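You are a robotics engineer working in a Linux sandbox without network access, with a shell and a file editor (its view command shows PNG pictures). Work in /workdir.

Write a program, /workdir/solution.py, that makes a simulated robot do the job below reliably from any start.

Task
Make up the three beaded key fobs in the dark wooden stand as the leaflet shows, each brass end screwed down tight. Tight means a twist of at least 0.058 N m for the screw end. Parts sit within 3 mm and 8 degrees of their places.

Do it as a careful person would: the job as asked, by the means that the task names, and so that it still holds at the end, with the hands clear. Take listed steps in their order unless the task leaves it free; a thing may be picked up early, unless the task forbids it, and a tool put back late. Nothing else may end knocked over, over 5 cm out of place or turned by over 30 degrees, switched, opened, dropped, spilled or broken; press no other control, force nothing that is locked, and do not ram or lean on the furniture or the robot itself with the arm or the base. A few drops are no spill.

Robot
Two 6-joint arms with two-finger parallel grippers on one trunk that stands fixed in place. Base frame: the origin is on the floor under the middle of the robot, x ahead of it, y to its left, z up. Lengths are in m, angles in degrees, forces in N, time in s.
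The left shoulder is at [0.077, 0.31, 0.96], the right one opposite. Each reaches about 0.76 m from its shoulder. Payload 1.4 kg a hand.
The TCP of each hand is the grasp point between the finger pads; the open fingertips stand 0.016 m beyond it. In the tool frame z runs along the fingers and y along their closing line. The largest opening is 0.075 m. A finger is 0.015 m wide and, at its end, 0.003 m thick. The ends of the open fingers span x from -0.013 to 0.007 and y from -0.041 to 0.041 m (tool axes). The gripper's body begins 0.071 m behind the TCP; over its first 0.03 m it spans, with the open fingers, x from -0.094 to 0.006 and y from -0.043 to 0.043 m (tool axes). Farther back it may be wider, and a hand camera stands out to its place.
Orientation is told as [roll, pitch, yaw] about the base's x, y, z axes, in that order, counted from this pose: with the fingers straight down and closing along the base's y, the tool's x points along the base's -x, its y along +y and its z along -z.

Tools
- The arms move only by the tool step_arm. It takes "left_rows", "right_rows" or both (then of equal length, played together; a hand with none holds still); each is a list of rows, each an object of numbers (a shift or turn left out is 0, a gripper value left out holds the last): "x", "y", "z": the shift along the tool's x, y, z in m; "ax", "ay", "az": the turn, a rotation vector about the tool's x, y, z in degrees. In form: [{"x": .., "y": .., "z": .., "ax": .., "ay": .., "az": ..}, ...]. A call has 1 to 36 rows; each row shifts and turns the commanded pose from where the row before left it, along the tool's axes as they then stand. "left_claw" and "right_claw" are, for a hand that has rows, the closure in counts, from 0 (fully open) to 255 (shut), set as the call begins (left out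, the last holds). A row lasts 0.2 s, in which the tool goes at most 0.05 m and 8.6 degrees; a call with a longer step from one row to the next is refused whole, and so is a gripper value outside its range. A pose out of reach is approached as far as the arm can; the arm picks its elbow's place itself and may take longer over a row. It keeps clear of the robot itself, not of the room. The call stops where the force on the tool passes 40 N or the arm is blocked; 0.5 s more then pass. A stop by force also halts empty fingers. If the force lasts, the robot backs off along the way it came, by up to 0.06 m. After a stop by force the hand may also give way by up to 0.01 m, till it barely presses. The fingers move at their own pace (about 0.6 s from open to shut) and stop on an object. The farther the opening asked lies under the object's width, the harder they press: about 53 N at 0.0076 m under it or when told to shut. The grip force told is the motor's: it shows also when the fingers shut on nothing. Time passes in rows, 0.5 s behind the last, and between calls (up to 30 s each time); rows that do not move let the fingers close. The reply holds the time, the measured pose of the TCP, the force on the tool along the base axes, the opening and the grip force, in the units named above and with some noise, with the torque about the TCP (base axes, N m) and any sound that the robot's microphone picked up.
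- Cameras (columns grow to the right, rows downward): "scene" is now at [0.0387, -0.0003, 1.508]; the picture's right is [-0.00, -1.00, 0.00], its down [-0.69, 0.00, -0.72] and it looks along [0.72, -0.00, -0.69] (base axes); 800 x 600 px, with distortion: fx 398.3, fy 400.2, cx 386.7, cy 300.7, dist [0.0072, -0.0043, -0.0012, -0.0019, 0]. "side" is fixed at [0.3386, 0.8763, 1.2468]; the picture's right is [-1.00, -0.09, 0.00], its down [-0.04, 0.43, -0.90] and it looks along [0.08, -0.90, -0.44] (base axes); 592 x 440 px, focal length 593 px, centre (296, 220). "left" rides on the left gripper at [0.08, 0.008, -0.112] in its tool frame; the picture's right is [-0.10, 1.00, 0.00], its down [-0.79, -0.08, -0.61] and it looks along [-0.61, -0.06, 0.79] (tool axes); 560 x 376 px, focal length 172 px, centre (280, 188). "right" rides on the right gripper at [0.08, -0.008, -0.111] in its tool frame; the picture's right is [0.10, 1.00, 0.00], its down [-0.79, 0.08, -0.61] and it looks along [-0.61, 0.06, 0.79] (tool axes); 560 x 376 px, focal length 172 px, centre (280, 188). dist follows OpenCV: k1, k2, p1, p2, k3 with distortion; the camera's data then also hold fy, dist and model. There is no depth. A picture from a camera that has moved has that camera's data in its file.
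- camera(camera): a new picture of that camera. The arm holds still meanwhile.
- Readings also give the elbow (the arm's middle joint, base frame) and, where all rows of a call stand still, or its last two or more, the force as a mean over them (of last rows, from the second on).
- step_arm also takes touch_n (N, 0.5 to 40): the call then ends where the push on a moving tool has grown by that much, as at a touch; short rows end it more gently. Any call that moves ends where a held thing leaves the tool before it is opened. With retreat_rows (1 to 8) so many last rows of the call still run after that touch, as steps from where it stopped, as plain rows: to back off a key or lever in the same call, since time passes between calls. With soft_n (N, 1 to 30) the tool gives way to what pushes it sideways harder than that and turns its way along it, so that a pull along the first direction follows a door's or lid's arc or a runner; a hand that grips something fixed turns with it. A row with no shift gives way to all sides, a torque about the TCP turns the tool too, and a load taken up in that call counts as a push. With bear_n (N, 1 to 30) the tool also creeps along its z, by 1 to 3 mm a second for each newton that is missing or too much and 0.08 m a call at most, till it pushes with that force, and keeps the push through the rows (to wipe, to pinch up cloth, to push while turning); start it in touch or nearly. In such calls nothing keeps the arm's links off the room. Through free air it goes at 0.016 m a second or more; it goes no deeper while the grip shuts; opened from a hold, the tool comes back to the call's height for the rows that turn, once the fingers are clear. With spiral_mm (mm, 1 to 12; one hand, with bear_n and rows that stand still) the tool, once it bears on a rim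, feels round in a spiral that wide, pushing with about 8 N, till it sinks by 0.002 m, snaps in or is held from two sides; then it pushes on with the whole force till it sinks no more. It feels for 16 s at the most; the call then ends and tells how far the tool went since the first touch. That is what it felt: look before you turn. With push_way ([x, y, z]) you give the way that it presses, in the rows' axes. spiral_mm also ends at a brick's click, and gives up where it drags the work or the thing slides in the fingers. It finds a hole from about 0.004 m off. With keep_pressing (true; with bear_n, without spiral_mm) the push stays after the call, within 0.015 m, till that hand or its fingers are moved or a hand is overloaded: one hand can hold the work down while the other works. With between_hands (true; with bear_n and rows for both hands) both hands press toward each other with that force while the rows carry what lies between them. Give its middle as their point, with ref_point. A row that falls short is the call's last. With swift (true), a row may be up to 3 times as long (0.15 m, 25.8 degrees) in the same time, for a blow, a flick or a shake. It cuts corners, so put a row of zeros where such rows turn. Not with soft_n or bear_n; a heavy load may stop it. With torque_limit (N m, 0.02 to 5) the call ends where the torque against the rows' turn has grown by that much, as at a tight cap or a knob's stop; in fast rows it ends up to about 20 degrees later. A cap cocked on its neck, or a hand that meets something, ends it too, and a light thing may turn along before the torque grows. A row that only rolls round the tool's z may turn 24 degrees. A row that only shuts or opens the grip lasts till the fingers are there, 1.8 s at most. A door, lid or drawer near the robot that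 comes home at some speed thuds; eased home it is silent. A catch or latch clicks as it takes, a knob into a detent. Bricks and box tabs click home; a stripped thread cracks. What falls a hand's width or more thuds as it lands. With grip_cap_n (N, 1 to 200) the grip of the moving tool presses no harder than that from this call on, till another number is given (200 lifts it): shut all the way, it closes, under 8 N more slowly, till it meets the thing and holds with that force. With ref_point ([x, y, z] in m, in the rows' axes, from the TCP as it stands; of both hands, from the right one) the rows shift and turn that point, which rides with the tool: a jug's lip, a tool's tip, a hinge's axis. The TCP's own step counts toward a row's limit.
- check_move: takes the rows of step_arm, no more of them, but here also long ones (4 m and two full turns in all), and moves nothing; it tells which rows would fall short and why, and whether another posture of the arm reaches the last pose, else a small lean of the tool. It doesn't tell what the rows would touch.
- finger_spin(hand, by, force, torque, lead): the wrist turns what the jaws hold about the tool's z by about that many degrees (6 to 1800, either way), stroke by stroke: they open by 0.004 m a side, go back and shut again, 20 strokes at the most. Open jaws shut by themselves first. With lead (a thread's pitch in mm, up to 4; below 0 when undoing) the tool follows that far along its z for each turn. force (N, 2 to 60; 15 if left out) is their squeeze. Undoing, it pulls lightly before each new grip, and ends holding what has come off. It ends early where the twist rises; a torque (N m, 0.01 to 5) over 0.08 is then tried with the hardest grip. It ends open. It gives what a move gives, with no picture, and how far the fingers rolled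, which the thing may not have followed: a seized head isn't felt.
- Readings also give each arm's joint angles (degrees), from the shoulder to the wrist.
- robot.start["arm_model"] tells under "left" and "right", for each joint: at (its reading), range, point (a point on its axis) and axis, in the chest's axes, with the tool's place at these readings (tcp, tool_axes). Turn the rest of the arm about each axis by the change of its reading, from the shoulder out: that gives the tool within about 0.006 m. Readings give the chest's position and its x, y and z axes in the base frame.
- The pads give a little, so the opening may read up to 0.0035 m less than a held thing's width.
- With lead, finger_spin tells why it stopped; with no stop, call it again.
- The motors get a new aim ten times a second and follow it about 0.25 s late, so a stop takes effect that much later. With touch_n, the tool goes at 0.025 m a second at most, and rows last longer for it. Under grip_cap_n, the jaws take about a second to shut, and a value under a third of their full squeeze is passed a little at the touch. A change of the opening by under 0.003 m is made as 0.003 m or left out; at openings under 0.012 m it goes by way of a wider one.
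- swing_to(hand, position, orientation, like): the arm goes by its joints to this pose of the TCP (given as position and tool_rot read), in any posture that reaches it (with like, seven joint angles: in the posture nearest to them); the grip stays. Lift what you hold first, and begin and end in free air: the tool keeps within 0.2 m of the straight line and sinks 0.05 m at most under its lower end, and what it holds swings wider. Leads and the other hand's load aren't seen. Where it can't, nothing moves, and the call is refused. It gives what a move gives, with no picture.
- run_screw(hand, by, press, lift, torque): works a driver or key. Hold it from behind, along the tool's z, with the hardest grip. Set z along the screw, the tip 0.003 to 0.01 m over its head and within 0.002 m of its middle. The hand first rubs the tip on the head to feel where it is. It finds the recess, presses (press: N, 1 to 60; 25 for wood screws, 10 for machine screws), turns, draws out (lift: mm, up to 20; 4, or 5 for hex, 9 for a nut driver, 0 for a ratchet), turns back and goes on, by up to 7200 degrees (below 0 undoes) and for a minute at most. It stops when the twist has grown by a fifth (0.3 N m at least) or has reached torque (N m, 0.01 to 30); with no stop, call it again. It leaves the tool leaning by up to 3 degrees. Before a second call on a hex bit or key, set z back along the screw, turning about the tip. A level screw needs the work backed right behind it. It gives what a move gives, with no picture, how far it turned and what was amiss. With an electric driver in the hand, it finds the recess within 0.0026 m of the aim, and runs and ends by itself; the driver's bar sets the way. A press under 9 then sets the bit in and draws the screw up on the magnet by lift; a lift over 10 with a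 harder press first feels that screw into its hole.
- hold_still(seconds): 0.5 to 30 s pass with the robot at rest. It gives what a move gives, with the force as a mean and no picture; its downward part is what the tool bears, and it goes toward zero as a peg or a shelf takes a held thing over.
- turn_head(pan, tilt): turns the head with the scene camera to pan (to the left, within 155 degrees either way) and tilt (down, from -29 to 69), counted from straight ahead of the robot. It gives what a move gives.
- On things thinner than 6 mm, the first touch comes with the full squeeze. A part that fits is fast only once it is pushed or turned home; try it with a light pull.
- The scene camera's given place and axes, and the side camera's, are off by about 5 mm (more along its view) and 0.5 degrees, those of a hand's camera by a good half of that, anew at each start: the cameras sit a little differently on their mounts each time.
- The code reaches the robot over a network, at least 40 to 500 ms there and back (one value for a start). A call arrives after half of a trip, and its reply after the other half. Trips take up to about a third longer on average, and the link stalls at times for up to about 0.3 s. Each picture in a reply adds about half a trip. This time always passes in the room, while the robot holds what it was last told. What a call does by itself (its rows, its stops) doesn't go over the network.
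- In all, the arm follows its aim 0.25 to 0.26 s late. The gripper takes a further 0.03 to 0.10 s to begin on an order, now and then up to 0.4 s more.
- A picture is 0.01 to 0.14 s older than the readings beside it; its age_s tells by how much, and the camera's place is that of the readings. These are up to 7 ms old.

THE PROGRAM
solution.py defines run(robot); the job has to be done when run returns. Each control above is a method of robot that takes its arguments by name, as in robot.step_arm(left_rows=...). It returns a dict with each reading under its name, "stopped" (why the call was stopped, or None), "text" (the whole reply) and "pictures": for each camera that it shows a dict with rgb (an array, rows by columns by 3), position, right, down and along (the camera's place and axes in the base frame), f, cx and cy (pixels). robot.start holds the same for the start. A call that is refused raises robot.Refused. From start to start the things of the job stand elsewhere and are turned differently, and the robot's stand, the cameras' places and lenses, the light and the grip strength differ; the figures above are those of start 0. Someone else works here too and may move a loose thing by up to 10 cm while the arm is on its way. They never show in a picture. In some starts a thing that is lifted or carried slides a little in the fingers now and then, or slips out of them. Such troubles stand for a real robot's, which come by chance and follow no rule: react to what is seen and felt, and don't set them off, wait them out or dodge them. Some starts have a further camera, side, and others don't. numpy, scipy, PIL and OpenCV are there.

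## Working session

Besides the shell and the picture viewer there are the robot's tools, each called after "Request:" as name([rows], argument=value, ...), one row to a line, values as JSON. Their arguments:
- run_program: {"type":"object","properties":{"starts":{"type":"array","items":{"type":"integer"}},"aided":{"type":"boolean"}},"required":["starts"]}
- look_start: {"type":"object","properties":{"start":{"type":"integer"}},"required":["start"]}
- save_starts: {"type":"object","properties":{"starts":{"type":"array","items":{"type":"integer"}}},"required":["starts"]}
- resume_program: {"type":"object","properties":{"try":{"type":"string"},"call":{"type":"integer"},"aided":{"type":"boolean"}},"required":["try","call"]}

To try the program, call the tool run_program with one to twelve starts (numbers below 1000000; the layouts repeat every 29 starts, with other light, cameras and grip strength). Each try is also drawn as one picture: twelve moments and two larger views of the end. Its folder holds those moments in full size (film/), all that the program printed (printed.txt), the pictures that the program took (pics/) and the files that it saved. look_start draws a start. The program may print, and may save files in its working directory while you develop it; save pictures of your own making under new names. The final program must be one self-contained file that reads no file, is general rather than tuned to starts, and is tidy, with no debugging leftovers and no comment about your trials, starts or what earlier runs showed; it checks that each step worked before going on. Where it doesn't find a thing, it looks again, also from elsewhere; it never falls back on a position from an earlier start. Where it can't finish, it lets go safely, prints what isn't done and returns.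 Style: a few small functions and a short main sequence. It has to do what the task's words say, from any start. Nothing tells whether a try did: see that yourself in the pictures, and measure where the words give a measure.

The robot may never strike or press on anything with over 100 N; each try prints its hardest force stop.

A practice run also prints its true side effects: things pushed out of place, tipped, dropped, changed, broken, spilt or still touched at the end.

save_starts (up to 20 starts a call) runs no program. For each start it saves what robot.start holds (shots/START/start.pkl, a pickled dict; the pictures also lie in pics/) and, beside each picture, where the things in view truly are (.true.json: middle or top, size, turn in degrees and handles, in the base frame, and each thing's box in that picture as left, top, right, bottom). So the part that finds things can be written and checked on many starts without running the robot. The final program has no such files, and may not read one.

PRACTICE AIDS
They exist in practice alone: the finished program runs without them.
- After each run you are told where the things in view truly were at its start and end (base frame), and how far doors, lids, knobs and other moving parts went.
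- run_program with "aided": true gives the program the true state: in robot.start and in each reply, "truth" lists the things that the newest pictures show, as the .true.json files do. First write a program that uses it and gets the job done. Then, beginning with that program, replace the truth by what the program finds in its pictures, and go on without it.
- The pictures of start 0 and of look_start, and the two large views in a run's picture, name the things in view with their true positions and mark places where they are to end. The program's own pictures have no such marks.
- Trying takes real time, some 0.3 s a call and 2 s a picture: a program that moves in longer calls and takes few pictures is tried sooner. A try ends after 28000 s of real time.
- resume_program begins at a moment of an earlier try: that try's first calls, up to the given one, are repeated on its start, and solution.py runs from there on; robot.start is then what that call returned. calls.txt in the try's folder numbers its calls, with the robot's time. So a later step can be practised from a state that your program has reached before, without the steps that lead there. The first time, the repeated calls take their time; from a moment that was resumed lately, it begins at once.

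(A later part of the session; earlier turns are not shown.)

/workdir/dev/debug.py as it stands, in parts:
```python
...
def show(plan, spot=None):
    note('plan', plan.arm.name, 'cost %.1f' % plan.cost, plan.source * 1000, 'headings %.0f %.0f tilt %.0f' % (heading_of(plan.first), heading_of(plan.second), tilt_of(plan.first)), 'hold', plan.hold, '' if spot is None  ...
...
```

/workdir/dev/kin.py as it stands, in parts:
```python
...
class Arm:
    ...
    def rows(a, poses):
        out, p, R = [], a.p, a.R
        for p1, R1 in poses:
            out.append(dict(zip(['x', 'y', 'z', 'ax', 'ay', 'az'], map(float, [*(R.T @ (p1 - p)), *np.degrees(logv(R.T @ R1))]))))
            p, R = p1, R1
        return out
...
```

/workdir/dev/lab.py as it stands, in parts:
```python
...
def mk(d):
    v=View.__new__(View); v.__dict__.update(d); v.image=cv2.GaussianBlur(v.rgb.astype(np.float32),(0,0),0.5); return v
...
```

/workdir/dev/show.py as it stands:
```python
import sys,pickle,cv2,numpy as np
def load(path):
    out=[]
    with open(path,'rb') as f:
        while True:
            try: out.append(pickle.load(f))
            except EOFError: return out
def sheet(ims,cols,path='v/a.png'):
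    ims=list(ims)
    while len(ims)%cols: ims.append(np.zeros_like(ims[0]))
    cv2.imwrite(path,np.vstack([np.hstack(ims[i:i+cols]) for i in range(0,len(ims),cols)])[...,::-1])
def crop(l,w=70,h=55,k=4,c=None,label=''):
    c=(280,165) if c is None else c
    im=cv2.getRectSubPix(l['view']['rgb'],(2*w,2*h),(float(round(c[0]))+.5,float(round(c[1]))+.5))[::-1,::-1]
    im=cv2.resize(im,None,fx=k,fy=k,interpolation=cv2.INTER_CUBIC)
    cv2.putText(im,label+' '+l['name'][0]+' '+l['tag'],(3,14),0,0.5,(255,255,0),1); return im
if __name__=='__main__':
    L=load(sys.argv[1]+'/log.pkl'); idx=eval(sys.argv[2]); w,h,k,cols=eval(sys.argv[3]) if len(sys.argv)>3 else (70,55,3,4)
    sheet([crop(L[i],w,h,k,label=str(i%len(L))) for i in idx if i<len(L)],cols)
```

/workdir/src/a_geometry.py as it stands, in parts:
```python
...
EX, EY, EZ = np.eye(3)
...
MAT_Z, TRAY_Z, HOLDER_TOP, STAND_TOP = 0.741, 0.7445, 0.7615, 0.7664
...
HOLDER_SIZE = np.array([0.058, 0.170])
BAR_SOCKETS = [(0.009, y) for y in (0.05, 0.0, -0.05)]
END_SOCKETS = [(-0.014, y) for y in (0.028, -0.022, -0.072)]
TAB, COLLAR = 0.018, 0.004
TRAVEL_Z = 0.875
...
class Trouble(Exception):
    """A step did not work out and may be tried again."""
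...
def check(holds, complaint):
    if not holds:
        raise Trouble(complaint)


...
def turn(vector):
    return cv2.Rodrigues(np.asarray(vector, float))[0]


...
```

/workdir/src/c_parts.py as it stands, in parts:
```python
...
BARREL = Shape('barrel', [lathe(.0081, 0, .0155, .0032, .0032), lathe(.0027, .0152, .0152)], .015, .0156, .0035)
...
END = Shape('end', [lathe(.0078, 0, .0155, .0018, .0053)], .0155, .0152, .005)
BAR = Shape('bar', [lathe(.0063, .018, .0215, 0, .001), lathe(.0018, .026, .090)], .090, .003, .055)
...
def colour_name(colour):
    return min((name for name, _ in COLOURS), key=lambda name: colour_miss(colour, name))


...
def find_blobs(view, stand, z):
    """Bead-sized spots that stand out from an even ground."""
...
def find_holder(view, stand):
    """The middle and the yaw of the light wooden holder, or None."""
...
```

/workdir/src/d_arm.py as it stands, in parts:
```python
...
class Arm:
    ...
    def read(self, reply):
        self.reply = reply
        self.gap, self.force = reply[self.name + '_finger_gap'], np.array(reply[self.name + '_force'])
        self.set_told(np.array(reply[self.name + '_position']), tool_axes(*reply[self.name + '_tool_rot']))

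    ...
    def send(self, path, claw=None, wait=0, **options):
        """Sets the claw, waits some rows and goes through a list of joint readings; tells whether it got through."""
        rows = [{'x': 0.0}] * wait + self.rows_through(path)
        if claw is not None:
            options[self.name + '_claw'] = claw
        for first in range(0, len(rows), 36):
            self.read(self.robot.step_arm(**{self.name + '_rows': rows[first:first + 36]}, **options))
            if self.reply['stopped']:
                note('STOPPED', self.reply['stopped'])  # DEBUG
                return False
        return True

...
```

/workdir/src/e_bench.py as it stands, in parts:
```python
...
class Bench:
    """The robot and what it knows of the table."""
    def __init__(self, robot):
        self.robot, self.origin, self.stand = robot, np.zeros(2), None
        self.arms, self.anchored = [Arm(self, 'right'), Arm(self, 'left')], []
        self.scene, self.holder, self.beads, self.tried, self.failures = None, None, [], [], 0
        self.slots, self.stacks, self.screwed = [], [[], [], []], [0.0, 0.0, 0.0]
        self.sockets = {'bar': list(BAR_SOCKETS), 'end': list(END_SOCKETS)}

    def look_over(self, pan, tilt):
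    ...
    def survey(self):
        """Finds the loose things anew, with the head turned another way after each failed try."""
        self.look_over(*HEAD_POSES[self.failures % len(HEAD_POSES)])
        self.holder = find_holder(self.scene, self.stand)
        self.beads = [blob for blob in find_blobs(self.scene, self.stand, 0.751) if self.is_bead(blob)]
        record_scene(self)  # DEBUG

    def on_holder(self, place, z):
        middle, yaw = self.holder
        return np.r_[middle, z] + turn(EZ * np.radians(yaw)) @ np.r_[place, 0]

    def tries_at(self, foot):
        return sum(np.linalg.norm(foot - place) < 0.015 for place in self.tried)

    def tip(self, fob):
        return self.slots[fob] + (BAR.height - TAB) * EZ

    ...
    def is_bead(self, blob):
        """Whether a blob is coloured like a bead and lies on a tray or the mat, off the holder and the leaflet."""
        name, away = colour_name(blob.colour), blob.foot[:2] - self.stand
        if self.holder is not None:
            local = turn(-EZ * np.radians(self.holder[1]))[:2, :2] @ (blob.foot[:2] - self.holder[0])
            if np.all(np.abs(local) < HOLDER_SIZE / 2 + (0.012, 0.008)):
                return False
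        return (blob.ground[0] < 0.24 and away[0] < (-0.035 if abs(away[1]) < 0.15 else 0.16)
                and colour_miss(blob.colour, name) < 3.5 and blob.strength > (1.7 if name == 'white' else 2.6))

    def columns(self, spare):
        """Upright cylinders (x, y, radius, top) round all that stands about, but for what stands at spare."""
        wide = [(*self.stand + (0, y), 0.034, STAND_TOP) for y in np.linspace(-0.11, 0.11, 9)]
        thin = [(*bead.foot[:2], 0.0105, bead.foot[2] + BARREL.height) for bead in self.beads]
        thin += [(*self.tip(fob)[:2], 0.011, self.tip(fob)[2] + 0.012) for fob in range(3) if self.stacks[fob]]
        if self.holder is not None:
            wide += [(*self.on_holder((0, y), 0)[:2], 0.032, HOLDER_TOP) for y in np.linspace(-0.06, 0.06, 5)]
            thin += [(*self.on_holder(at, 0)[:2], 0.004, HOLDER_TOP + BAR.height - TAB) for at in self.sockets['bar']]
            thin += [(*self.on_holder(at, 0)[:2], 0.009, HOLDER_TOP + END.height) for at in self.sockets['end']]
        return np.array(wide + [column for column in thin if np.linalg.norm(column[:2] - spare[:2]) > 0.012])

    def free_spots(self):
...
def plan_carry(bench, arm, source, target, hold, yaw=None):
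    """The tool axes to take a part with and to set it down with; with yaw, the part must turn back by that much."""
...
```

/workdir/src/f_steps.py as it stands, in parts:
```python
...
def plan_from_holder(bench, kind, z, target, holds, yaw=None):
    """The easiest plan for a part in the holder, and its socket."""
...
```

```bash
cd /workdir && cat src/f_steps.py
```

```text
# ---------------------------------------------------------------- taking and setting down

def sight(bench, plan, shape):
    """Comes in over a part; returns its foot as the hand's camera finds it, and the pictures."""
    arm, foot, views = plan.arm, plan.source, []
    bench.tried.append(foot)
    aside = min((way * 0.06 * plan.first[:, 1] for way in (1, -1)), key=lambda shift: stretch_cost(
        arm, foot + shift + 0.1 * EZ, plan.first) + 10 * max(foot[0] + shift[0] - bench.stand[0], 0) + abs(foot[1] + shift[1]))
    aside = aside if shape is BAR else np.zeros(3)
    arm.travel(GRIP_POINT, foot + aside, plan.first, claw=OPEN)
    for offset, reach in ((aside + 0.08 * EZ, 0.015), (0.055 * EZ if shape is BAR else 0.04 * EZ, 0.006)):
        arm.bring(GRIP_POINT, foot + offset + plan.hold * EZ, plan.first, step=0.015)
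        views.append(arm.look())
        foot = locate(views, shape.pieces, foot, reach)[0]
        report('sight', arm, views[-1], shape, foot, shows(views[-1], shape.pieces, foot), foot - plan.source)  # DEBUG
        check(shows(views[-1], shape.pieces, foot) > 0.38, f'no {shape.name} is where it was seen')
    return foot, views


def grasp(plan, shape, foot):
    """Closes the fingers on a standing part and notes where its foot is in the hand."""
    arm = plan.arm
    check(arm.lower(GRIP_POINT, foot + plan.hold * EZ, plan.first), 'the fingers met something')
    arm.grip(60 if shape is BAR else 20)
    check(abs(arm.gap - shape.gap) < 0.002, f'the fingers did not close on the {shape.name}')
    arm.look()
    arm.held, arm.errand = arm.rot.T @ (foot - arm.p) * [1, 0, 1], (shape, foot, plan.first)
    note('held', arm.held * 1000, 'aside', (arm.rot.T @ (foot - arm.p))[1] * 1000, 'gap', arm.gap)  # DEBUG


def check_held(arm):
    shape = arm.errand[0]
    check(abs(arm.gap - shape.gap) < (0.0015 if shape is BAR else 0.003), f'the {shape.name} slipped out of the fingers')


def follow_held(arm):
    """Looks at the held part and follows it if it has slid; returns the picture."""
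    shape, view, foot = arm.errand[0], arm.look(), arm.place_of(arm.held)
    seen, score = locate([view], BAR_HEAD if shape is BAR else shape.pieces, foot, 0.006, (arm.rot[:, 1], EZ))
    aside, rise = (seen - foot) @ arm.rot[:, 1], (seen - foot)[2]
    report('in hand', arm, view, shape, foot, score, np.array([0, aside, rise]))  # DEBUG
    check_held(arm)
    if score > 0.55:
        arm.held = arm.held + 0.6 * aside * EY + arm.rot[2] * rise * (shape is not BAR and abs(rise) > 0.0014)
    return view


def come_over(arm, goal, rot):
    """Carries the held part to just over a goal, and returns two pictures taken on the way down."""
    arm.travel(arm.held, goal, rot)
    views = []
    for rise in (0.028, 0.012):
        arm.bring(arm.held, goal + rise * EZ, rot, step=0.012)
        views.append(follow_held(arm))
    return views


def put_down(arm, spot, rot):
    """Stands the held part on a level place, or a bar in a socket."""
    if arm.errand[0] is BAR:
        come_over(arm, np.r_[spot[:2], HOLDER_TOP], rot)
        push_into_slot(arm, np.r_[spot[:2], HOLDER_TOP], rot)
    else:
        come_over(arm, spot + 0.012 * EZ, rot)
        arm.lower(arm.held, spot, rot, push=0.007)
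    arm.ease()
    arm.let_go()


def drag(arm, centre, way, stops):
    """Slides the bearing part along a line through a centre, from stop to stop, till it sinks."""
    level = arm.p[2]
    for stop in stops:
        push = np.sign(stop) * way
        while (arm.place_of(arm.held) - centre) @ push < abs(stop) and arm.strain @ push < 0.022:
            astray = (centre - arm.place_of(arm.held)) * (EX + EY - way)
            arm.move(arm.p + 0.0014 * push + 0.4 * astray - 0.0002 * EZ * (arm.strain[2] > -BEARING_LAG))
            trace(arm, arm.held, None)  # DEBUG
            if arm.p[2] < level - 0.0018:
                arm.move(arm.p - arm.strain * [0.8, 0.8, 0])
                return True
    return False


def look_back(arm, foot):
    """Draws the open hand up from a part and gives pictures of it, one by one, from several places."""
    heading, tilt = heading_of(arm.rot), tilt_of(arm.rot)
    for rise, swing in ((0.05, 0), (0.08, 0), (0.08, 20), (0.08, -20)):
        goal, rot = np.r_[foot[:2], max(foot[2] + rise, arm.place_of(GRIP_POINT)[2] + 0.025 * (not swing))], aim(heading + swing, tilt)
        if swing:
            arm.rise()
            goal[2] = max(goal[2], TRAVEL_Z)
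        if stretch_cost(arm, goal, rot) < np.inf:
            arm.bring(GRIP_POINT, goal, rot, step=0.012)
        yield arm.look()


def stands(view, shape, foot, low, high):
    """Whether a part shows in its place, no lower and no higher than that."""
    across = view.tool[1][:, 1]
    seen, score = locate([view], shape.pieces, foot, 0.006, (across, EZ))
    report('confirm', None, view, shape, foot, score, np.array([0, (seen - foot) @ across, (seen - foot)[2]]))  # DEBUG
    return score > 0.5 and abs((seen - foot) @ across) < 0.003 and low < (seen - foot)[2] < high


# ---------------------------------------------------------------- bars

def push_into_slot(arm, slot, rot):
    """Lowers the held bar well into a slot, dragging it across or along where it catches."""
    goal = slot - (TAB - 0.002) * EZ
    arm.lower(arm.held, goal - 0.0006 * EX, rot, run_up=TAB + 0.006, step=0.002, push=0.007)
    for _ in range(4):
        depth = slot[2] - arm.place_of(arm.held)[2]
        note('depth', depth * 1000)  # DEBUG
        check_held(arm)
        if depth > 0.009:
            return True
        way, reach = (EX, 0.005) if depth < 0.0025 else (EY, 0.004)
        if not drag(arm, slot, way, reach * np.array([0.7, -0.7, 1, -1])):
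            return False
        arm.strain[2] = max(arm.strain[2], -0.003)
        arm.creep(arm.held, goal, rot, step=0.002, push=0.008)
    return False


def draw_bar(bench, plan):
    """Takes a bar out of the holder, and sets the grip right by the socket that it leaves."""
    arm, foot = plan.arm, sight(bench, plan, BAR)[0]
    grasp(plan, BAR, foot)
    p, rot = arm.p, arm.rot
    arm.move(arm.p + 0.036 * EZ, step=0.008)
    view = arm.look()
    socket, score = locate([view], slot_outline(bench.holder[1]), np.r_[foot[:2], HOLDER_TOP], 0.005)
    report('socket', arm, view, BAR, socket, score, socket - foot)  # DEBUG
    if score > 0.75:
        foot = np.r_[socket[:2], foot[2]]
        arm.held, arm.errand = rot.T @ (foot - p) * [1, 0, 1], (BAR, foot, plan.first)


def plan_from_holder(bench, kind, z, target, holds, yaw=None):
    """The easiest plan for a part in the holder, and its socket."""
    options = [(plan_carry(bench, arm, bench.on_holder(socket, z), target, hold, yaw), socket)
               for arm in bench.arms for socket in bench.sockets[kind] for hold in holds]
    plan, socket = min(options, key=lambda item: item[0].cost + 60 * item[0].hold + 20 * bench.tries_at(item[0].source))
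    check(plan.cost < np.inf, f'no arm can bring a {kind} to its place')
    show(plan)  # DEBUG
    return plan, socket


def set_bar(bench, fob):
    """Moves a bar from the holder into a slot of the stand."""
    bench.survey()
    check(bench.holder is not None, 'the holder is not to be seen')
    plan, socket = plan_from_holder(bench, 'bar', TRAY_Z, bench.slots[fob] - TAB * EZ, (0.05, 0.072), bench.holder[1])
    arm = plan.arm
    draw_bar(bench, plan)
    for _ in range(5):
        views = come_over(arm, bench.slots[fob], plan.second)
        slot, score = locate(views, slot_outline(0), bench.slots[fob], 0.005)
        report('slot', arm, views[-1], BAR, slot, score, slot - bench.slots[fob])  # DEBUG
        check(score > 0.7, 'the slot does not show')
        bench.slots[fob] = slot
        if push_into_slot(arm, slot, plan.second):
            break
    else:
        raise Trouble('the bar does not go into its slot')
    arm.ease()
    arm.let_go()
    bench.sockets['bar'].remove(socket)
    bench.stacks[fob] = [BAR]
    foot = slot - TAB * EZ
    if not any(stands(view, BAR, foot, -0.002, 0.0045) for view in look_back(arm, foot)):
        raise Unfinished(f'bar {fob + 1} does not stand right in its slot')


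# ---------------------------------------------------------------- beads

def plan_bead(bench, colour, shape, seat):
    """A plan for the likeliest such bead, and the spot to leave it on if the other arm has to go on with it."""
    def doubt(bead):
        return bench.tries_at(bead.foot) + 1.5 * (colour_name(bead.colour) != colour)

    found = [bead for bead in bench.beads if colour_miss(bead.colour, colour) < 5]
    found = [bead for bead in found if doubt(bead) == min(map(doubt, found))]
    check(found, f'no {colour} {shape.name} bead is to be seen')
    if colour in ('white', 'yellow'):
        found = [(max if shape is DISC else min)(found, key=lambda bead: bead.colour[2] - bead.ground[2])]
    plan = cheapest(plan_carry(bench, arm, bead.foot, seat, shape.hold) for arm in bench.arms for bead in found)
    if plan and plan.cost < 14:
        return plan, None
    cost, relay, spot = plan_relay(bench, found[0].foot, seat, shape.hold)
    if plan and plan.cost < cost + 6:
        return plan, None
    check(cost < np.inf, f'no arm can bring the {colour} bead to its bar')
    return relay, spot


def take_bead(bench, plan, colour, shape):
    """Picks up a bead once the hand's camera has shown it to be of the right colour and shape."""
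    foot, views = sight(bench, plan, shape)
    seen, other = part_colour(views[0], shape, foot, bench.stand), DISC if shape is BARREL else BARREL
    ratio = locate(views, other.pieces, foot, 0.004)[1] / locate(views, shape.pieces, foot, 0.001)[1]
    note('colour', colour, shape.name, seen, colour_name(seen), ratio)  # DEBUG
    check(colour_name(seen) == colour and ratio < 1, f'that is no {colour} {shape.name} bead')
    grasp(plan, shape, foot)


def thread(bench, arm, fob, rot):
    """Lowers the held bead over the tip of a bar."""
    tip = bench.tip(fob)
    for shift in (-0.0007, -0.0027, 0.0013, -0.0007, -0.0045, 0.0035):
        come_over(arm, tip, rot)
        if arm.lower(arm.held, tip + shift * ahead_of(rot) - 0.008 * EZ, rot, run_up=0.016, push=0.009):
            return check_held(arm)
        note('blocked at', (arm.place_of(arm.held) - tip) * 1000)  # DEBUG
    raise Trouble('the bead does not go over the tip')


def add_bead(bench, fob, colour, shape):
    """Finds a bead and threads it onto a bar, by way of the mat where one arm cannot do it."""
    seat = bench.seat(fob, len(bench.stacks[fob]))
    for _ in range(3):
        bench.survey()
        plan, spot = plan_bead(bench, colour, shape, seat + 0.004 * EZ)
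        show(plan, spot)  # DEBUG
        take_bead(bench, plan, colour, shape)
        if spot is None:
            break
        put_down(plan.arm, spot, plan.second)
    else:
        raise Trouble('the bead does not come within reach')
    arm = plan.arm
    thread(bench, arm, fob, plan.second)
    arm.bring(arm.held, (seat + arm.place_of(arm.held)) / 2, plan.second, step=0.004)
    arm.bring(arm.held, seat + 0.004 * EZ, plan.second, step=0.004)
    note('release', (arm.place_of(arm.held) - seat) * 1000, arm.gap)  # DEBUG
    arm.let_go()
    check(any(colour_name(part_colour(view, shape, seat, bench.stand)) == colour for view in look_back(arm, seat)),
          'the bead does not show on its bar')
    bench.stacks[fob].append(shape)


# ---------------------------------------------------------------- brass ends

def arc(arm, point, centre, tilt, start, end):
    """Joint readings that turn the hand from one heading to another, with a point of it kept at a centre."""
    headings = np.linspace(start, end, int(abs(end - start) / 7) + 2)[1:]
    path = [arm.joints_for(centre - aim(heading, tilt) @ point, aim(heading, tilt)) for heading in headings]
    check(all(q is not None for q in path), 'a turn is out of reach')
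    return path


def lifts_the_beads(bench, arm, fob, before):
    """Pulls lightly at the held end and sees whether the bar and its beads come along."""
    level = arm.p[2]
    for lift in (0.005, 0.008):
        for _ in range(10):
            if arm.p[2] < level + lift:
                arm.move(arm.p + 0.003 * EZ)
        view = arm.look()
        report('pull', arm, view, BAR, bench.slots[fob] - TAB * EZ, 0.0, np.array([arm.p[2] - level, 0, stack_rise(before, view, bench.slots[fob])]))  # DEBUG
        if stack_rise(before, view, bench.slots[fob]) > 0.0027:
            return True
    return False


def start_thread(bench, arm, fob, tilt):
    """Sets the held end on the tip and turns it till it has caught the thread."""
    tip = bench.tip(fob)
    width, _, first, last = plan_strokes(bench, arm, tip + END.hold * EZ, [tilt], stretch=2)
    check(width > 20, 'the brass end cannot be turned')
    first, last = (first + last) / 2 + np.array([0.5, -0.5]) * min(width, 80)
    note('first stroke', first, last, tilt)  # DEBUG
    come_over(arm, tip, aim(last, tilt))
    for shift in (-0.0007, -0.0025, 0.0012, -0.0007, -0.004, 0.003):
        rot = aim(first, tilt)
        before = come_over(arm, tip, rot)[-1]
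        arm.lower(arm.held, tip + shift * ahead_of(rot) - 0.008 * EZ, rot, run_up=0.016, push=0.009)
        foot = arm.place_of(arm.held)
        note('set on', (foot - tip) * 1000, arm.strain * 1000)  # DEBUG
        arm.send(arc(arm, arm.held, np.r_[tip[:2], foot[2]], tilt, first, last))
        note('turned', (arm.place_of(arm.held) - tip) * 1000)  # DEBUG
        check_held(arm)
        if lifts_the_beads(bench, arm, fob, before):
            arm.strain = np.zeros(3)
            arm.creep(arm.held, np.r_[tip[:2], foot[2]], aim(last, tilt), push=0.012)
            note('back down', (arm.place_of(arm.held) - tip) * 1000)  # DEBUG
            return
    raise Trouble('the brass end does not catch the thread')


def add_end(bench, fob):
    """Takes a brass end from the holder and starts it on a bar."""
    bench.survey()
    check(bench.holder is not None, 'the holder is not to be seen')
    plan, socket = plan_from_holder(bench, 'end', HOLDER_TOP, bench.tip(fob), [END.hold])
    grasp(plan, END, sight(bench, plan, END)[0])
    start_thread(bench, plan.arm, fob, tilt_of(plan.second))
    plan.arm.let_go()
    bench.sockets['end'].remove(socket)


def stroke(arm, centre, tilt, start, end, **options):
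    """Takes the end afresh and turns it clockwise; returns by how many degrees."""
    arm.send(arc(arm, PAD, centre, tilt, heading_of(arm.rot), start), AJAR, wait=2)
    for _ in range(5):
        if np.abs(arm.place_of(PAD) - centre).max() > 0.0013:
            arm.bring(PAD, centre, aim(start, tilt))
    here = arm.place_of(PAD)
    arm.send(arc(arm, PAD, np.r_[centre[:2], here[2]], tilt, start, end), SHUT, wait=5, grip_cap_n=30, **options)
    note('stroke', (here - centre) * 1000, (arm.place_of(PAD) - centre) * 1000, 'gap', arm.gap, 'by', start - heading_of(arm.rot), arm.reply[arm.name + '_torque'], arm.reply.get('sound', ''))  # DEBUG
    return start - heading_of(arm.rot)


def screw_down(bench, arm, fob, tilt, start, end):
    """Turns an end till the twist has stopped two strokes in a row, then on till the fingers slip on it."""
    stops, misses, middle = 0, [], (start + end) / 2
    while stops < 3:
        centre = bench.tip(fob) + (0.0025 * max(1 - bench.screwed[fob] / 2000, 0) + 0.0012 * sum(misses) - 0.0005) * EZ
        if stops < 2:
            turned = stroke(arm, centre, tilt, start, end, torque_limit=0.08)
        else:
            turned = stroke(arm, centre, tilt, middle + 15, middle - 15)
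        if abs(arm.gap - END.gap) > 0.002:
            misses.append(np.sign(arm.gap - END.gap))
            check(len(misses) < 5, 'the fingers keep missing the brass end')
            continue
        bench.screwed[fob] += max(turned, 40)
        stops = stops + 1 if stops == 2 or arm.reply['stopped'] and bench.screwed[fob] > 1500 else 0
        if bench.screwed[fob] > 4500:
            raise Unfinished(f'brass end {fob + 1} turns without getting tight')
    note('total', bench.screwed[fob], misses)  # DEBUG


def tighten(bench, fob):
    """Screws down an end that has caught its thread, with the arm that can turn it best."""
    tip = bench.tip(fob)
    (width, tilt, start, end), arm = max(((plan_strokes(bench, arm, tip - 0.003 * EZ, range(34, 59, 4), stretch=0), arm)
                                          for arm in bench.arms), key=lambda item: item[0][0])
    check(width > 20, 'no arm can turn the brass end')
    note('strokes', arm.name, tilt, start, end)  # DEBUG
    for other in bench.arms:
        if other is not arm:
            other.park()
    arm.travel(GRIP_POINT, tip, aim((start + end) / 2, tilt), claw=AJAR)
    seen = []
    for heading in (end, start):
        arm.send(arc(arm, PAD, tip + 0.026 * EZ, tilt, heading_of(arm.rot), heading))
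        seen.append(stands(arm.look(), END, tip - 0.0045 * EZ, -0.005, 0.006))
    check(any(seen), 'the brass end does not show on its bar')
    arm.bring(PAD, tip + 0.002 * EZ, aim(start, tilt), step=0.005)
    screw_down(bench, arm, fob, tilt, start, end)
    arm.let_go()
    foot = tip - 0.0068 * EZ
    check(any(stands(view, END, foot, -0.003, 0.002) for view in look_back(arm, foot)), 'the brass end is not down')
```

```bash
cd /workdir && cat dev/build.py dev/debug.py dev/lab.py
```

```text
import sys,glob,re
src=''.join(open(f).read().rstrip('\n')+'\n\n\n' for f in sorted(glob.glob('/workdir/src/*.py'))).rstrip('\n')+'\n'
if 'final' in sys.argv: src=''.join(l for l in src.splitlines(True) if '# DEBUG' not in l)
else: src+=open('/workdir/dev/debug.py').read()+''.join(open(f).read() for f in sys.argv[1:])
open('/workdir/solution.py','w').write(src); compile(src,'solution.py','exec'); print(len(src.splitlines()),'lines')


import pickle
np.set_printoptions(precision=2, suppress=True, linewidth=220)
MOVED = []
CALLS, OFFS, OFFSET = [0], [], np.zeros(3)
def note(*a):
    a = [round(x, 4) if isinstance(x, float) else x for x in a]
    with open('notes.txt', 'a') as f:
        if TRACE: print('   trace', *TRACE, file=f); TRACE.clear()
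        print(*a, file=f)
TRACE = []
def trace(arm, point, goal):
    p = arm.place_of(point)
    if goal is not None: TRACE.goal = goal
    TRACE.append('(%.1f %.1f %.1f|%.0f %.0f %.0f)' % (*((p - TRACE.goal) * 1000), *arm.strain * 1000))
class Trace(list): goal = 0
TRACE = Trace()
def dump(d):
    with open('log.pkl', 'ab') as f: pickle.dump(d, f)
def slim(view): return {k: v for k, v in view.__dict__.items() if k not in ('rgb', 'image')}
def record(arm, view, reply):
    view.truth, view.call = reply.get('truth'), CALLS[0]
    if arm in arm.bench.anchored and len(OFFS) < 40 and arm.gap > 0.03:
        for t in view.truth or []:
            g = np.r_[t['centre'][:2], TRAY_Z]; u = view.pixel(g)
            if t['name'].split()[0] not in ('bead', 'white') and t['foot_top_z'][0] < 0.746 and t['foot_top_z'][0] > 0.743 and np.linalg.norm(g - view.at) < 0.27 and 30 < u[0] < 530 and 20 < u[1] < 150:
                f, q = locate([view], (DISC if 'disc' in t['name'] else BARREL).pieces, g, 0.016)
                if q > 0.65: OFFS.append(f - g); OFFSET[:] = np.median(OFFS, 0)
    dump(dict(kind='look', name=arm.name, view=slim(view), q=arm.q, gap=arm.gap, held=arm.held, call=CALLS[0], fit=getattr(arm, 'last_fit', None), moved=list(MOVED))); MOVED.clear()
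    f = getattr(arm, 'last_fit', (0, 0, 0))
    if not f[3]: note('  NOFIT #%d' % CALLS[0], arm.name, 'share %.2f odds %.0f' % f[:2], f[2])
def record_scene(bench):
    dump(dict(kind='scene', view=slim(bench.scene), call=CALLS[0], stand=bench.stand, truth=LAST[0].get('truth')))
    note('survey #%d' % CALLS[0], 'holder', bench.holder and (bench.holder[0] * 1000, round(bench.holder[1], 1)), ' '.join(colour_name(b.colour) for b in bench.beads))
def report(what, arm, view, shape, foot, score, extra):
    T = [t for t in view.truth or [] if (shape.name == 'bar') == (t['name'] == 'bead bar')]; s = ''
    if T and shape.name != 'end':
        t = min(T, key=lambda t: np.linalg.norm(np.r_[t['centre'][:2], t['foot_top_z'][0]] - foot))
        s = 'truth %s %s tilt %s' % (t['name'].split()[0], ((foot - OFFSET - np.r_[t['centre'][:2], t['foot_top_z'][0] + 0.0004]) * 1000).round(1), t['tilt'])
    dump(dict(kind='report', what=what, shape=shape.name, foot=foot, score=score, extra=extra, call=view.call))
    note(' ', what, '#%d' % view.call, shape.name, 'score %.2f' % score, (extra * 1000).round(1), s)
def show(plan, spot=None):
    note('plan', plan.arm.name, 'cost %.1f' % plan.cost, plan.source * 1000, 'headings %.0f %.0f tilt %.0f' % (heading_of(plan.first), heading_of(plan.second), tilt_of(plan.first)), 'hold', plan.hold, '' if spot is None else ('via', spot * 1000))
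def store(bench, what):
    keep = lambda o, drop: {k: v for k, v in o.__dict__.items() if k not in drop}
    dump(dict(kind='store', what=what, call=CALLS[0], offset=OFFSET.copy(), stacks=[[x.name for x in st] for st in bench.stacks], bench=keep(bench, ('robot', 'arms', 'scene', 'beads', 'stacks', 'anchored')), arms=[keep(a, ('robot', 'bench', 'reply', 'errand')) for a in bench.arms]))
    note('call', CALLS[0], 'offset', OFFSET * 1000, len(OFFS))
LAST = [None]
class Counted:
    def __init__(self, robot): self._robot = robot; self.start = robot.start; self.Refused = robot.Refused
    def __getattr__(self, name):
        def call(**k):
            CALLS[0] += 1; LAST[0] = getattr(self._robot, name)(**k); return LAST[0]
        return call
_run = run
def run(robot):
    try: _run(Counted(robot))
    except Exception:
        import traceback; note(traceback.format_exc()); print('CRASH', traceback.format_exc()[-200:])
_print = print
import sys,pickle,time,os; sys.path.insert(0,'dev')
from show import load, sheet
import glob
for f in sorted(glob.glob('src/[a-y]_*.py')): exec(compile(open(f).read(),f,'exec'))
np.set_printoptions(precision=4, suppress=True, linewidth=200)
def record(*a): pass
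def note(*a): print(*a)
def mk(d):
    v=View.__new__(View); v.__dict__.update(d); v.image=cv2.GaussianBlur(v.rgb.astype(np.float32),(0,0),0.5); return v
def data(): return pickle.load(open('v/data.pkl','rb'))
def top(v,z,c,half,step,gain=1.0):
    log,P=v.from_above(z,c,half,step); im=(np.exp(log)-8).clip(0,255)
    return (255*(im/255)**(1/gain)).astype(np.uint8)[::-1,::-1].copy()
def runlog(run): return load(f'runs/{run}/log.pkl')
def view_of(run,call,L=None):
    l=[l for l in (L or runlog(run)) if l['kind'] in('look','scene') and l['call']==call][0]
    cams=[int(x.split()[0]) for x in open(f'runs/{run}/calls.txt') if x.split()[-1]=='camera']; fs=sorted((f for f in glob.glob(f'runs/{run}/pics/*.png') if '/000_' not in f),key=lambda f:int(os.path.basename(f).split('_')[0]))
    f=fs[cams.index(call)-len(cams)]; return mk(dict(l['view'],rgb=cv2.imread(f)[...,::-1].copy()))
def crop(v,point,w=40,h=40,k=4,marks=(),label=''):
    c=np.round(v.pixel(point))+.5; im=cv2.resize(cv2.getRectSubPix(v.rgb,(2*w,2*h),tuple(c.tolist())),None,fx=k,fy=k,interpolation=cv2.INTER_CUBIC)
    for (pieces,foot),col in zip(marks,((255,0,0),(0,255,0),(0,255,255))):
        for p in pieces:
            for e in outline(v,foot+p)[0][::2]: cv2.circle(im,tuple(np.round((e-c+[w,h])*k-.5).astype(int).tolist()),1,col,-1)
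    im=im[::-1,::-1].copy() if not v.lens.any() else im
    cv2.putText(im,str(label),(3,14),0,0.45,(255,255,0),1); return im
SH={s.name:s for s in (BAR,BARREL,DISC,END)}
def rep_crop(run,r,L,**k):
    v=view_of(run,r['call'],L); sh=SH[r['shape']]; pieces=slot_outline(0) if r['what'] in('socket','slot') else sh.pieces
    foot=r['foot']-(BAR.height*EZ if r['what']=='rod' else 0)
    return crop(v,foot+(0.03 if sh is BAR and r['what']!='rod' else 0.075 if sh is BAR else 0.007)*EZ,marks=[(pieces,foot)],label='%s %d %s'%(run.split('t')[-1],r['call'],r['what']),**k)

def restore(st):
    b=Bench.__new__(Bench); b.__dict__.update(st['bench']); b.beads=[]; b.stacks=[[SH[n] for n in s] for s in st['stacks']]; b.arms=[]
    for d in st['arms']:
        a=Arm.__new__(Arm); a.__dict__.update(d); a.bench=b; b.arms.append(a)
    return b
```

```bash
cd /workdir && export OMP_NUM_THREADS=1 && cat > /tmp/p1.py <<'E'
exec(open('dev/lab.py').read())
pulls,cols,scenes=pickle.load(open('v/d2.pkl','rb'))
print(len(scenes)); s=scenes[0]
print(type(s), s.keys() if isinstance(s,dict) else [type(x) for x in s])
E
python3 /tmp/p1.py; ls runs | tail -22; ls /tmp/*.py | tail -20
```

```text
171
<class 'tuple'> [<class 'str'>, <class 'int'>, <class 'str'>, <class 'dict'>, <class 'numpy.ndarray'>, <class 'list'>]
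021_start5
021_start7
022_start10
022_start11
022_start12
022_start3
022_start4
022_start6
022_start8
022_start9
023_start14
023_start15
023_start16
023_start17
023_start18
023_start19
023_start30
023_start31
023_start35
023_start37
023_start39
023_start42
/tmp/a.py
/tmp/p1.py
/tmp/s.py
/tmp/s10.py
/tmp/s11.py
/tmp/s12.py
/tmp/s13.py
/tmp/s2.py
/tmp/s3.py
/tmp/s4.py
/tmp/s5.py
/tmp/s6.py
/tmp/s7.py
/tmp/s8.py
/tmp/s9.py
/tmp/v1.py
```

```bash
cd /workdir && export OMP_NUM_THREADS=1 && python3 - <<'E'
import re
p='src/e_bench.py'; s=open(p).read()
s=s.replace("""        self.scene, self.holder, self.beads, self.tried, self.failures = None, None, [], [], 0
        self.slots, self.stacks, self.screwed = [], [[], [], []], [0.0, 0.0, 0.0]
        self.sockets = {'bar': list(BAR_SOCKETS), 'end': list(END_SOCKETS)}
""","""        self.scene, self.holder, self.beads, self.ends, self.tried, self.failures = None, None, [], [], [], 0
        self.sockets, self.slots, self.stacks, self.screwed = list(BAR_SOCKETS), [], [[], [], []], [0.0, 0.0, 0.0]
""")
s=s.replace("""        self.holder = find_holder(self.scene, self.stand)
        self.beads = [blob for blob in find_blobs(self.scene, self.stand, 0.751) if self.is_bead(blob)]
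""","""        self.holder = find_holder(self.scene, self.stand) or self.holder
        check(self.holder is not None, 'the holder is not to be seen')
        self.beads = [blob for blob in find_blobs(self.scene, self.stand, 0.751) if self.is_bead(blob)]
        self.ends = [np.r_[blob.foot[:2], HOLDER_TOP] for blob in find_blobs(self.scene, self.stand, HOLDER_TOP + 0.007)
                     if self.over_holder(blob.foot, 0.003) and blob.colour[1] - blob.ground[1] < -0.27]
""")
s=s.replace("""    def tries_at(self, foot):""","""    def over_holder(self, point, margin):
        local = turn(-EZ * np.radians(self.holder[1])) @ (point - self.on_holder((0, 0), 0))
        return np.all(np.abs(local[:2]) < HOLDER_SIZE / 2 + margin)

    def tries_at(self, foot):""")
s=s.replace("""        if self.holder is not None:
            local = turn(-EZ * np.radians(self.holder[1]))[:2, :2] @ (blob.foot[:2] - self.holder[0])
            if np.all(np.abs(local) < HOLDER_SIZE / 2 + (0.012, 0.008)):
                return False
        return (blob.ground[0] < 0.24 and away[0] < (-0.035 if abs(away[1]) < 0.15 else 0.16)
""","""        return (not self.over_holder(blob.foot, (0.012, 0.008))
                and blob.ground[0] < 0.24 and away[0] < (-0.035 if abs(away[1]) < 0.15 else 0.16)
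""")
s=s.replace("""        thin = [(*bead.foot[:2], 0.0105, bead.foot[2] + BARREL.height) for bead in self.beads]
""","""        wide += [(*self.on_holder((0, y), 0)[:2], 0.032, HOLDER_TOP) for y in np.linspace(-0.06, 0.06, 5)]
        thin = [(*bead.foot[:2], 0.0105, bead.foot[2] + BARREL.height) for bead in self.beads]
        thin += [(*foot[:2], 0.009, foot[2] + END.height) for foot in self.ends]
        thin += [(*self.on_holder(socket, 0)[:2], 0.004, TRAY_Z + BAR.height) for socket in self.sockets]
""")
s=s.replace("""        if self.holder is not None:
            wide += [(*self.on_holder((0, y), 0)[:2], 0.032, HOLDER_TOP) for y in np.linspace(-0.06, 0.06, 5)]
            thin += [(*self.on_holder(at, 0)[:2], 0.004, HOLDER_TOP + BAR.height - TAB) for at in self.sockets['bar']]
            thin += [(*self.on_holder(at, 0)[:2], 0.009, HOLDER_TOP + END.height) for at in self.sockets['end']]
""","")
open(p,'w').write(s)
p='src/a_geometry.py'; s=open(p).read()
s=s.replace("END_SOCKETS = [(-0.014, y) for y in (0.028, -0.022, -0.072)]\n","")
open(p,'w').write(s)
E
cat > /tmp/p1.py <<'E'
exec(open('dev/lab.py').read())
pulls,cols,scenes=pickle.load(open('v/d2.pkl','rb'))
s=scenes[0]; print(s[0],s[1],s[2],s[3].keys(),s[4]); 
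import collections
cnt=collections.Counter()
END_SOCKETS = [(-0.014, y) for y in (0.028, -0.022, -0.072)]
for run,call,what,vd,stand,truth in scenes:
    b=Bench.__new__(Bench); b.stand=stand; b.scene=mk(vd); b.holder=None; b.look_over=lambda *a:None; b.failures=0
    record_scene=lambda b:None
    b.survey()
    err=[min(np.linalg.norm(e-b.on_holder(s,HOLDER_TOP)) for s in END_SOCKETS)*1000 for e in b.ends]
    cnt[what.split(' of')[0] if 'end' in what else 'other',len(b.ends)]+=1
    if err and max(err)>3.5 or ('end' not in what and len(b.ends)!=3): print(run,call,what,np.round(err,1))
print(cnt)
E
python3 /tmp/p1.py
```

```text
022_start10 40 bar 1 dict_keys(['at', 'rot', 'focal', 'centre', 'lens', 'rgb']) [ 0.503 -0.082]
022_start10 40 bar 1 [4.1 1.2 2.5]
022_start10 143 bar 3 [3.9 1.2 1.5]
022_start10 298 bead 2 of fob 1 [3.5 2.6 2.9]
022_start10 467 bead 3 of fob 2 [3.7 2.2 3. ]
022_start10 683 brass end 1 [3.7 2.2 3. ]
022_start11 81 bar 2 [1.5 0.6 3.8]
022_start9 40 bar 1 [0.8 3.6 1.5]
022_start9 99 bar 2 [2.4 1.9 3.8]
022_start9 158 bar 3 [2.3 3.7 2.6]
022_start9 310 bead 2 of fob 1 [1.8 5.  2.6]
022_start9 521 bead 3 of fob 3 [1.8 5.  2.5]
022_start9 701 brass end 1 [1.8 5.  2.5]
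023_start14 124 bar 2 [0.9 0.9 3.5]
023_start16 50 bar 1 [4.9 2.  1.4]
023_start16 96 bar 2 [4.  1.5 1. ]
023_start16 142 bar 3 [4.3 1.8 2.3]
023_start16 309 bead 2 of fob 1 [5.2 2.2 2.1]
023_start16 547 bead 3 of fob 3 [4.8 1.9 2.2]
023_start17 970 brass end 2 [8.  1.9]
023_start17 1128 brass end 3 [7.9]
023_start18 166 bar 3 [1.7 2.4 4. ]
023_start19 591 bead 4 of fob 1 [2.8 1.3 3.7]
023_start19 757 brass end 1 [2.9 1.2 3.6]
023_start31 55 bar 1 [1.3 4.  0.9]
023_start31 795 bead 3 of fob 3 [3.2 4.  1.4]
023_start31 1044 brass end 1 [3.2 4.  1.6]
023_start37 287 bead 1 of fob 3 [3.7 2.7 2.3]
023_start37 523 bead 3 of fob 3 [3.7 2.7 2.3]
023_start37 720 brass end 1 [3.7 2.7 2.3]
023_start39 100 bar 2 [4.9 2.2 2.8]
023_start39 145 bar 3 [4.7 3.2 3.3]
023_start39 307 bead 2 of fob 1 [5.1 2.1 3.2]
023_start39 537 bead 4 of fob 1 [5.1 2.1 3.2]
023_start39 686 brass end 1 [5.1 2.  3.2]
023_start42 52 bar 1 [1.  1.3 3.6]
Counter({('other', 3): 104, ('brass end 1', 3): 24, ('brass end 3', 1): 18, ('brass end 2', 2): 17, ('brass end 3', 0): 8})
```

```bash
cd /workdir && export OMP_NUM_THREADS=1 && cat > /tmp/p1.py <<'E'
exec(open('dev/lab.py').read())
pulls,cols,scenes=pickle.load(open('v/d2.pkl','rb'))
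record_scene=lambda b:None
for run,call,what,vd,stand,truth in scenes:
    if 'end' not in what: continue
    b=Bench.__new__(Bench); b.stand=stand; b.scene=mk(vd); b.holder=None; b.look_over=lambda *a:None; b.failures=0
    b.survey()
    if what!='brass end 1' and what!='brass end 2': print(run,call,what,len(b.ends),[colour_name(x.colour) for x in b.beads])
E
python3 /tmp/p1.py
```

```text
022_start11 1409 brass end 3 1 ['yellow', 'purple']
022_start12 888 brass end 3 1 ['yellow', 'purple', 'brown']
022_start3 1009 brass end 3 1 ['yellow', 'purple']
022_start4 989 brass end 3 1 ['yellow', 'purple']
022_start9 952 brass end 3 1 ['yellow', 'purple']
023_start14 1322 brass end 3 1 ['yellow', 'purple']
023_start15 998 brass end 3 1 ['yellow', 'purple']
023_start15 1175 brass end 3 1 ['yellow', 'purple']
023_start15 1344 brass end 3 1 ['yellow', 'purple']
023_start15 1365 brass end 3 0 ['yellow', 'purple']
023_start15 1384 brass end 3 0 ['yellow', 'purple']
023_start15 1394 brass end 3 0 ['yellow', 'purple']
023_start16 1052 brass end 3 1 ['yellow', 'purple']
023_start17 1128 brass end 3 1 ['yellow', 'purple']
023_start18 1150 brass end 3 1 ['yellow', 'purple']
023_start19 1066 brass end 3 1 ['yellow', 'purple']
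023_start30 1177 brass end 3 1 ['yellow', 'purple']
023_start35 1057 brass end 3 1 ['yellow', 'purple']
023_start37 1050 brass end 3 1 ['yellow', 'purple']
023_start37 1210 brass end 3 0 ['yellow', 'purple']
023_start37 1220 brass end 3 0 ['yellow', 'purple']
023_start37 1230 brass end 3 0 ['yellow', 'purple']
023_start37 1240 brass end 3 0 ['yellow', 'purple']
023_start37 1249 brass end 3 0 ['yellow', 'purple']
023_start39 977 brass end 3 1 ['yellow', 'purple', 'purple']
023_start42 1101 brass end 3 1 ['yellow', 'purple']
```

```bash
cd /workdir && export OMP_NUM_THREADS=1 && python3 - <<'E'
p='src/f_steps.py'; s=open(p).read()
a=s.index("def plan_from_holder"); b=s.index("    arm = plan.arm\n    draw_bar")
s=s[:a]+'''def plan_any(bench, shape, feet, target, holds, yaw=None):
    """The easiest plan for one of several like parts."""
    check(feet, f'no {shape.name} is to be seen')
    plan = min((plan_carry(bench, arm, foot, target, hold, yaw) for arm in bench.arms for foot in feet for hold in holds),
               key=lambda plan: plan.cost + 60 * plan.hold + 20 * bench.tries_at(plan.source))
    check(plan.cost < np.inf, f'no arm can bring the {shape.name} to its place')
    show(plan)  # DEBUG
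    return plan


def set_bar(bench, fob):
    """Moves a bar from the holder into a slot of the stand."""
    bench.survey()
    feet = [bench.on_holder(socket, TRAY_Z) for socket in bench.sockets]
    plan = plan_any(bench, BAR, feet, bench.slots[fob] - TAB * EZ, (0.05, 0.072), bench.holder[1])
'''+s[b:]
s=s.replace("    bench.sockets['bar'].remove(socket)\n","    bench.sockets = [socket for socket, foot in zip(bench.sockets, feet) if foot is not plan.source]\n")
s=s.replace("""    check(bench.holder is not None, 'the holder is not to be seen')
    plan, socket = plan_from_holder(bench, 'end', HOLDER_TOP, bench.tip(fob), [END.hold])
""","""    strays = [bead.foot for bead in bench.beads if colour_name(bead.colour) in ('yellow', 'brown')]
    plan = plan_any(bench, END, bench.ends or strays, bench.tip(fob), [END.hold])
""")
s=s.replace("    bench.sockets['end'].remove(socket)\n","")
open(p,'w').write(s)
p='src/d_arm.py'; s=open(p).read()
s=s.replace("""            self.read(self.robot.step_arm(**{self.name + '_rows': rows[first:first + 36]}, **options))
""","""            try:
                self.read(self.robot.step_arm(**{self.name + '_rows': rows[first:first + 36]}, **options))
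            except self.robot.Refused as refusal:
                raise Trouble(f'a move was refused: {refusal}') from refusal
""")
open(p,'w').write(s)
E
grep -n "sockets" src/*.py; python3 dev/build.py
```

```text
src/e_bench.py:10:        self.sockets, self.slots, self.stacks, self.screwed = list(BAR_SOCKETS), [], [[], [], []], [0.0, 0.0, 0.0]
src/e_bench.py:85:        thin += [(*self.on_holder(socket, 0)[:2], 0.004, TRAY_Z + BAR.height) for socket in self.sockets]
src/f_steps.py:153:    feet = [bench.on_holder(socket, TRAY_Z) for socket in bench.sockets]
src/f_steps.py:169:    bench.sockets = [socket for socket, foot in zip(bench.sockets, feet) if foot is not plan.source]
1306 lines
```

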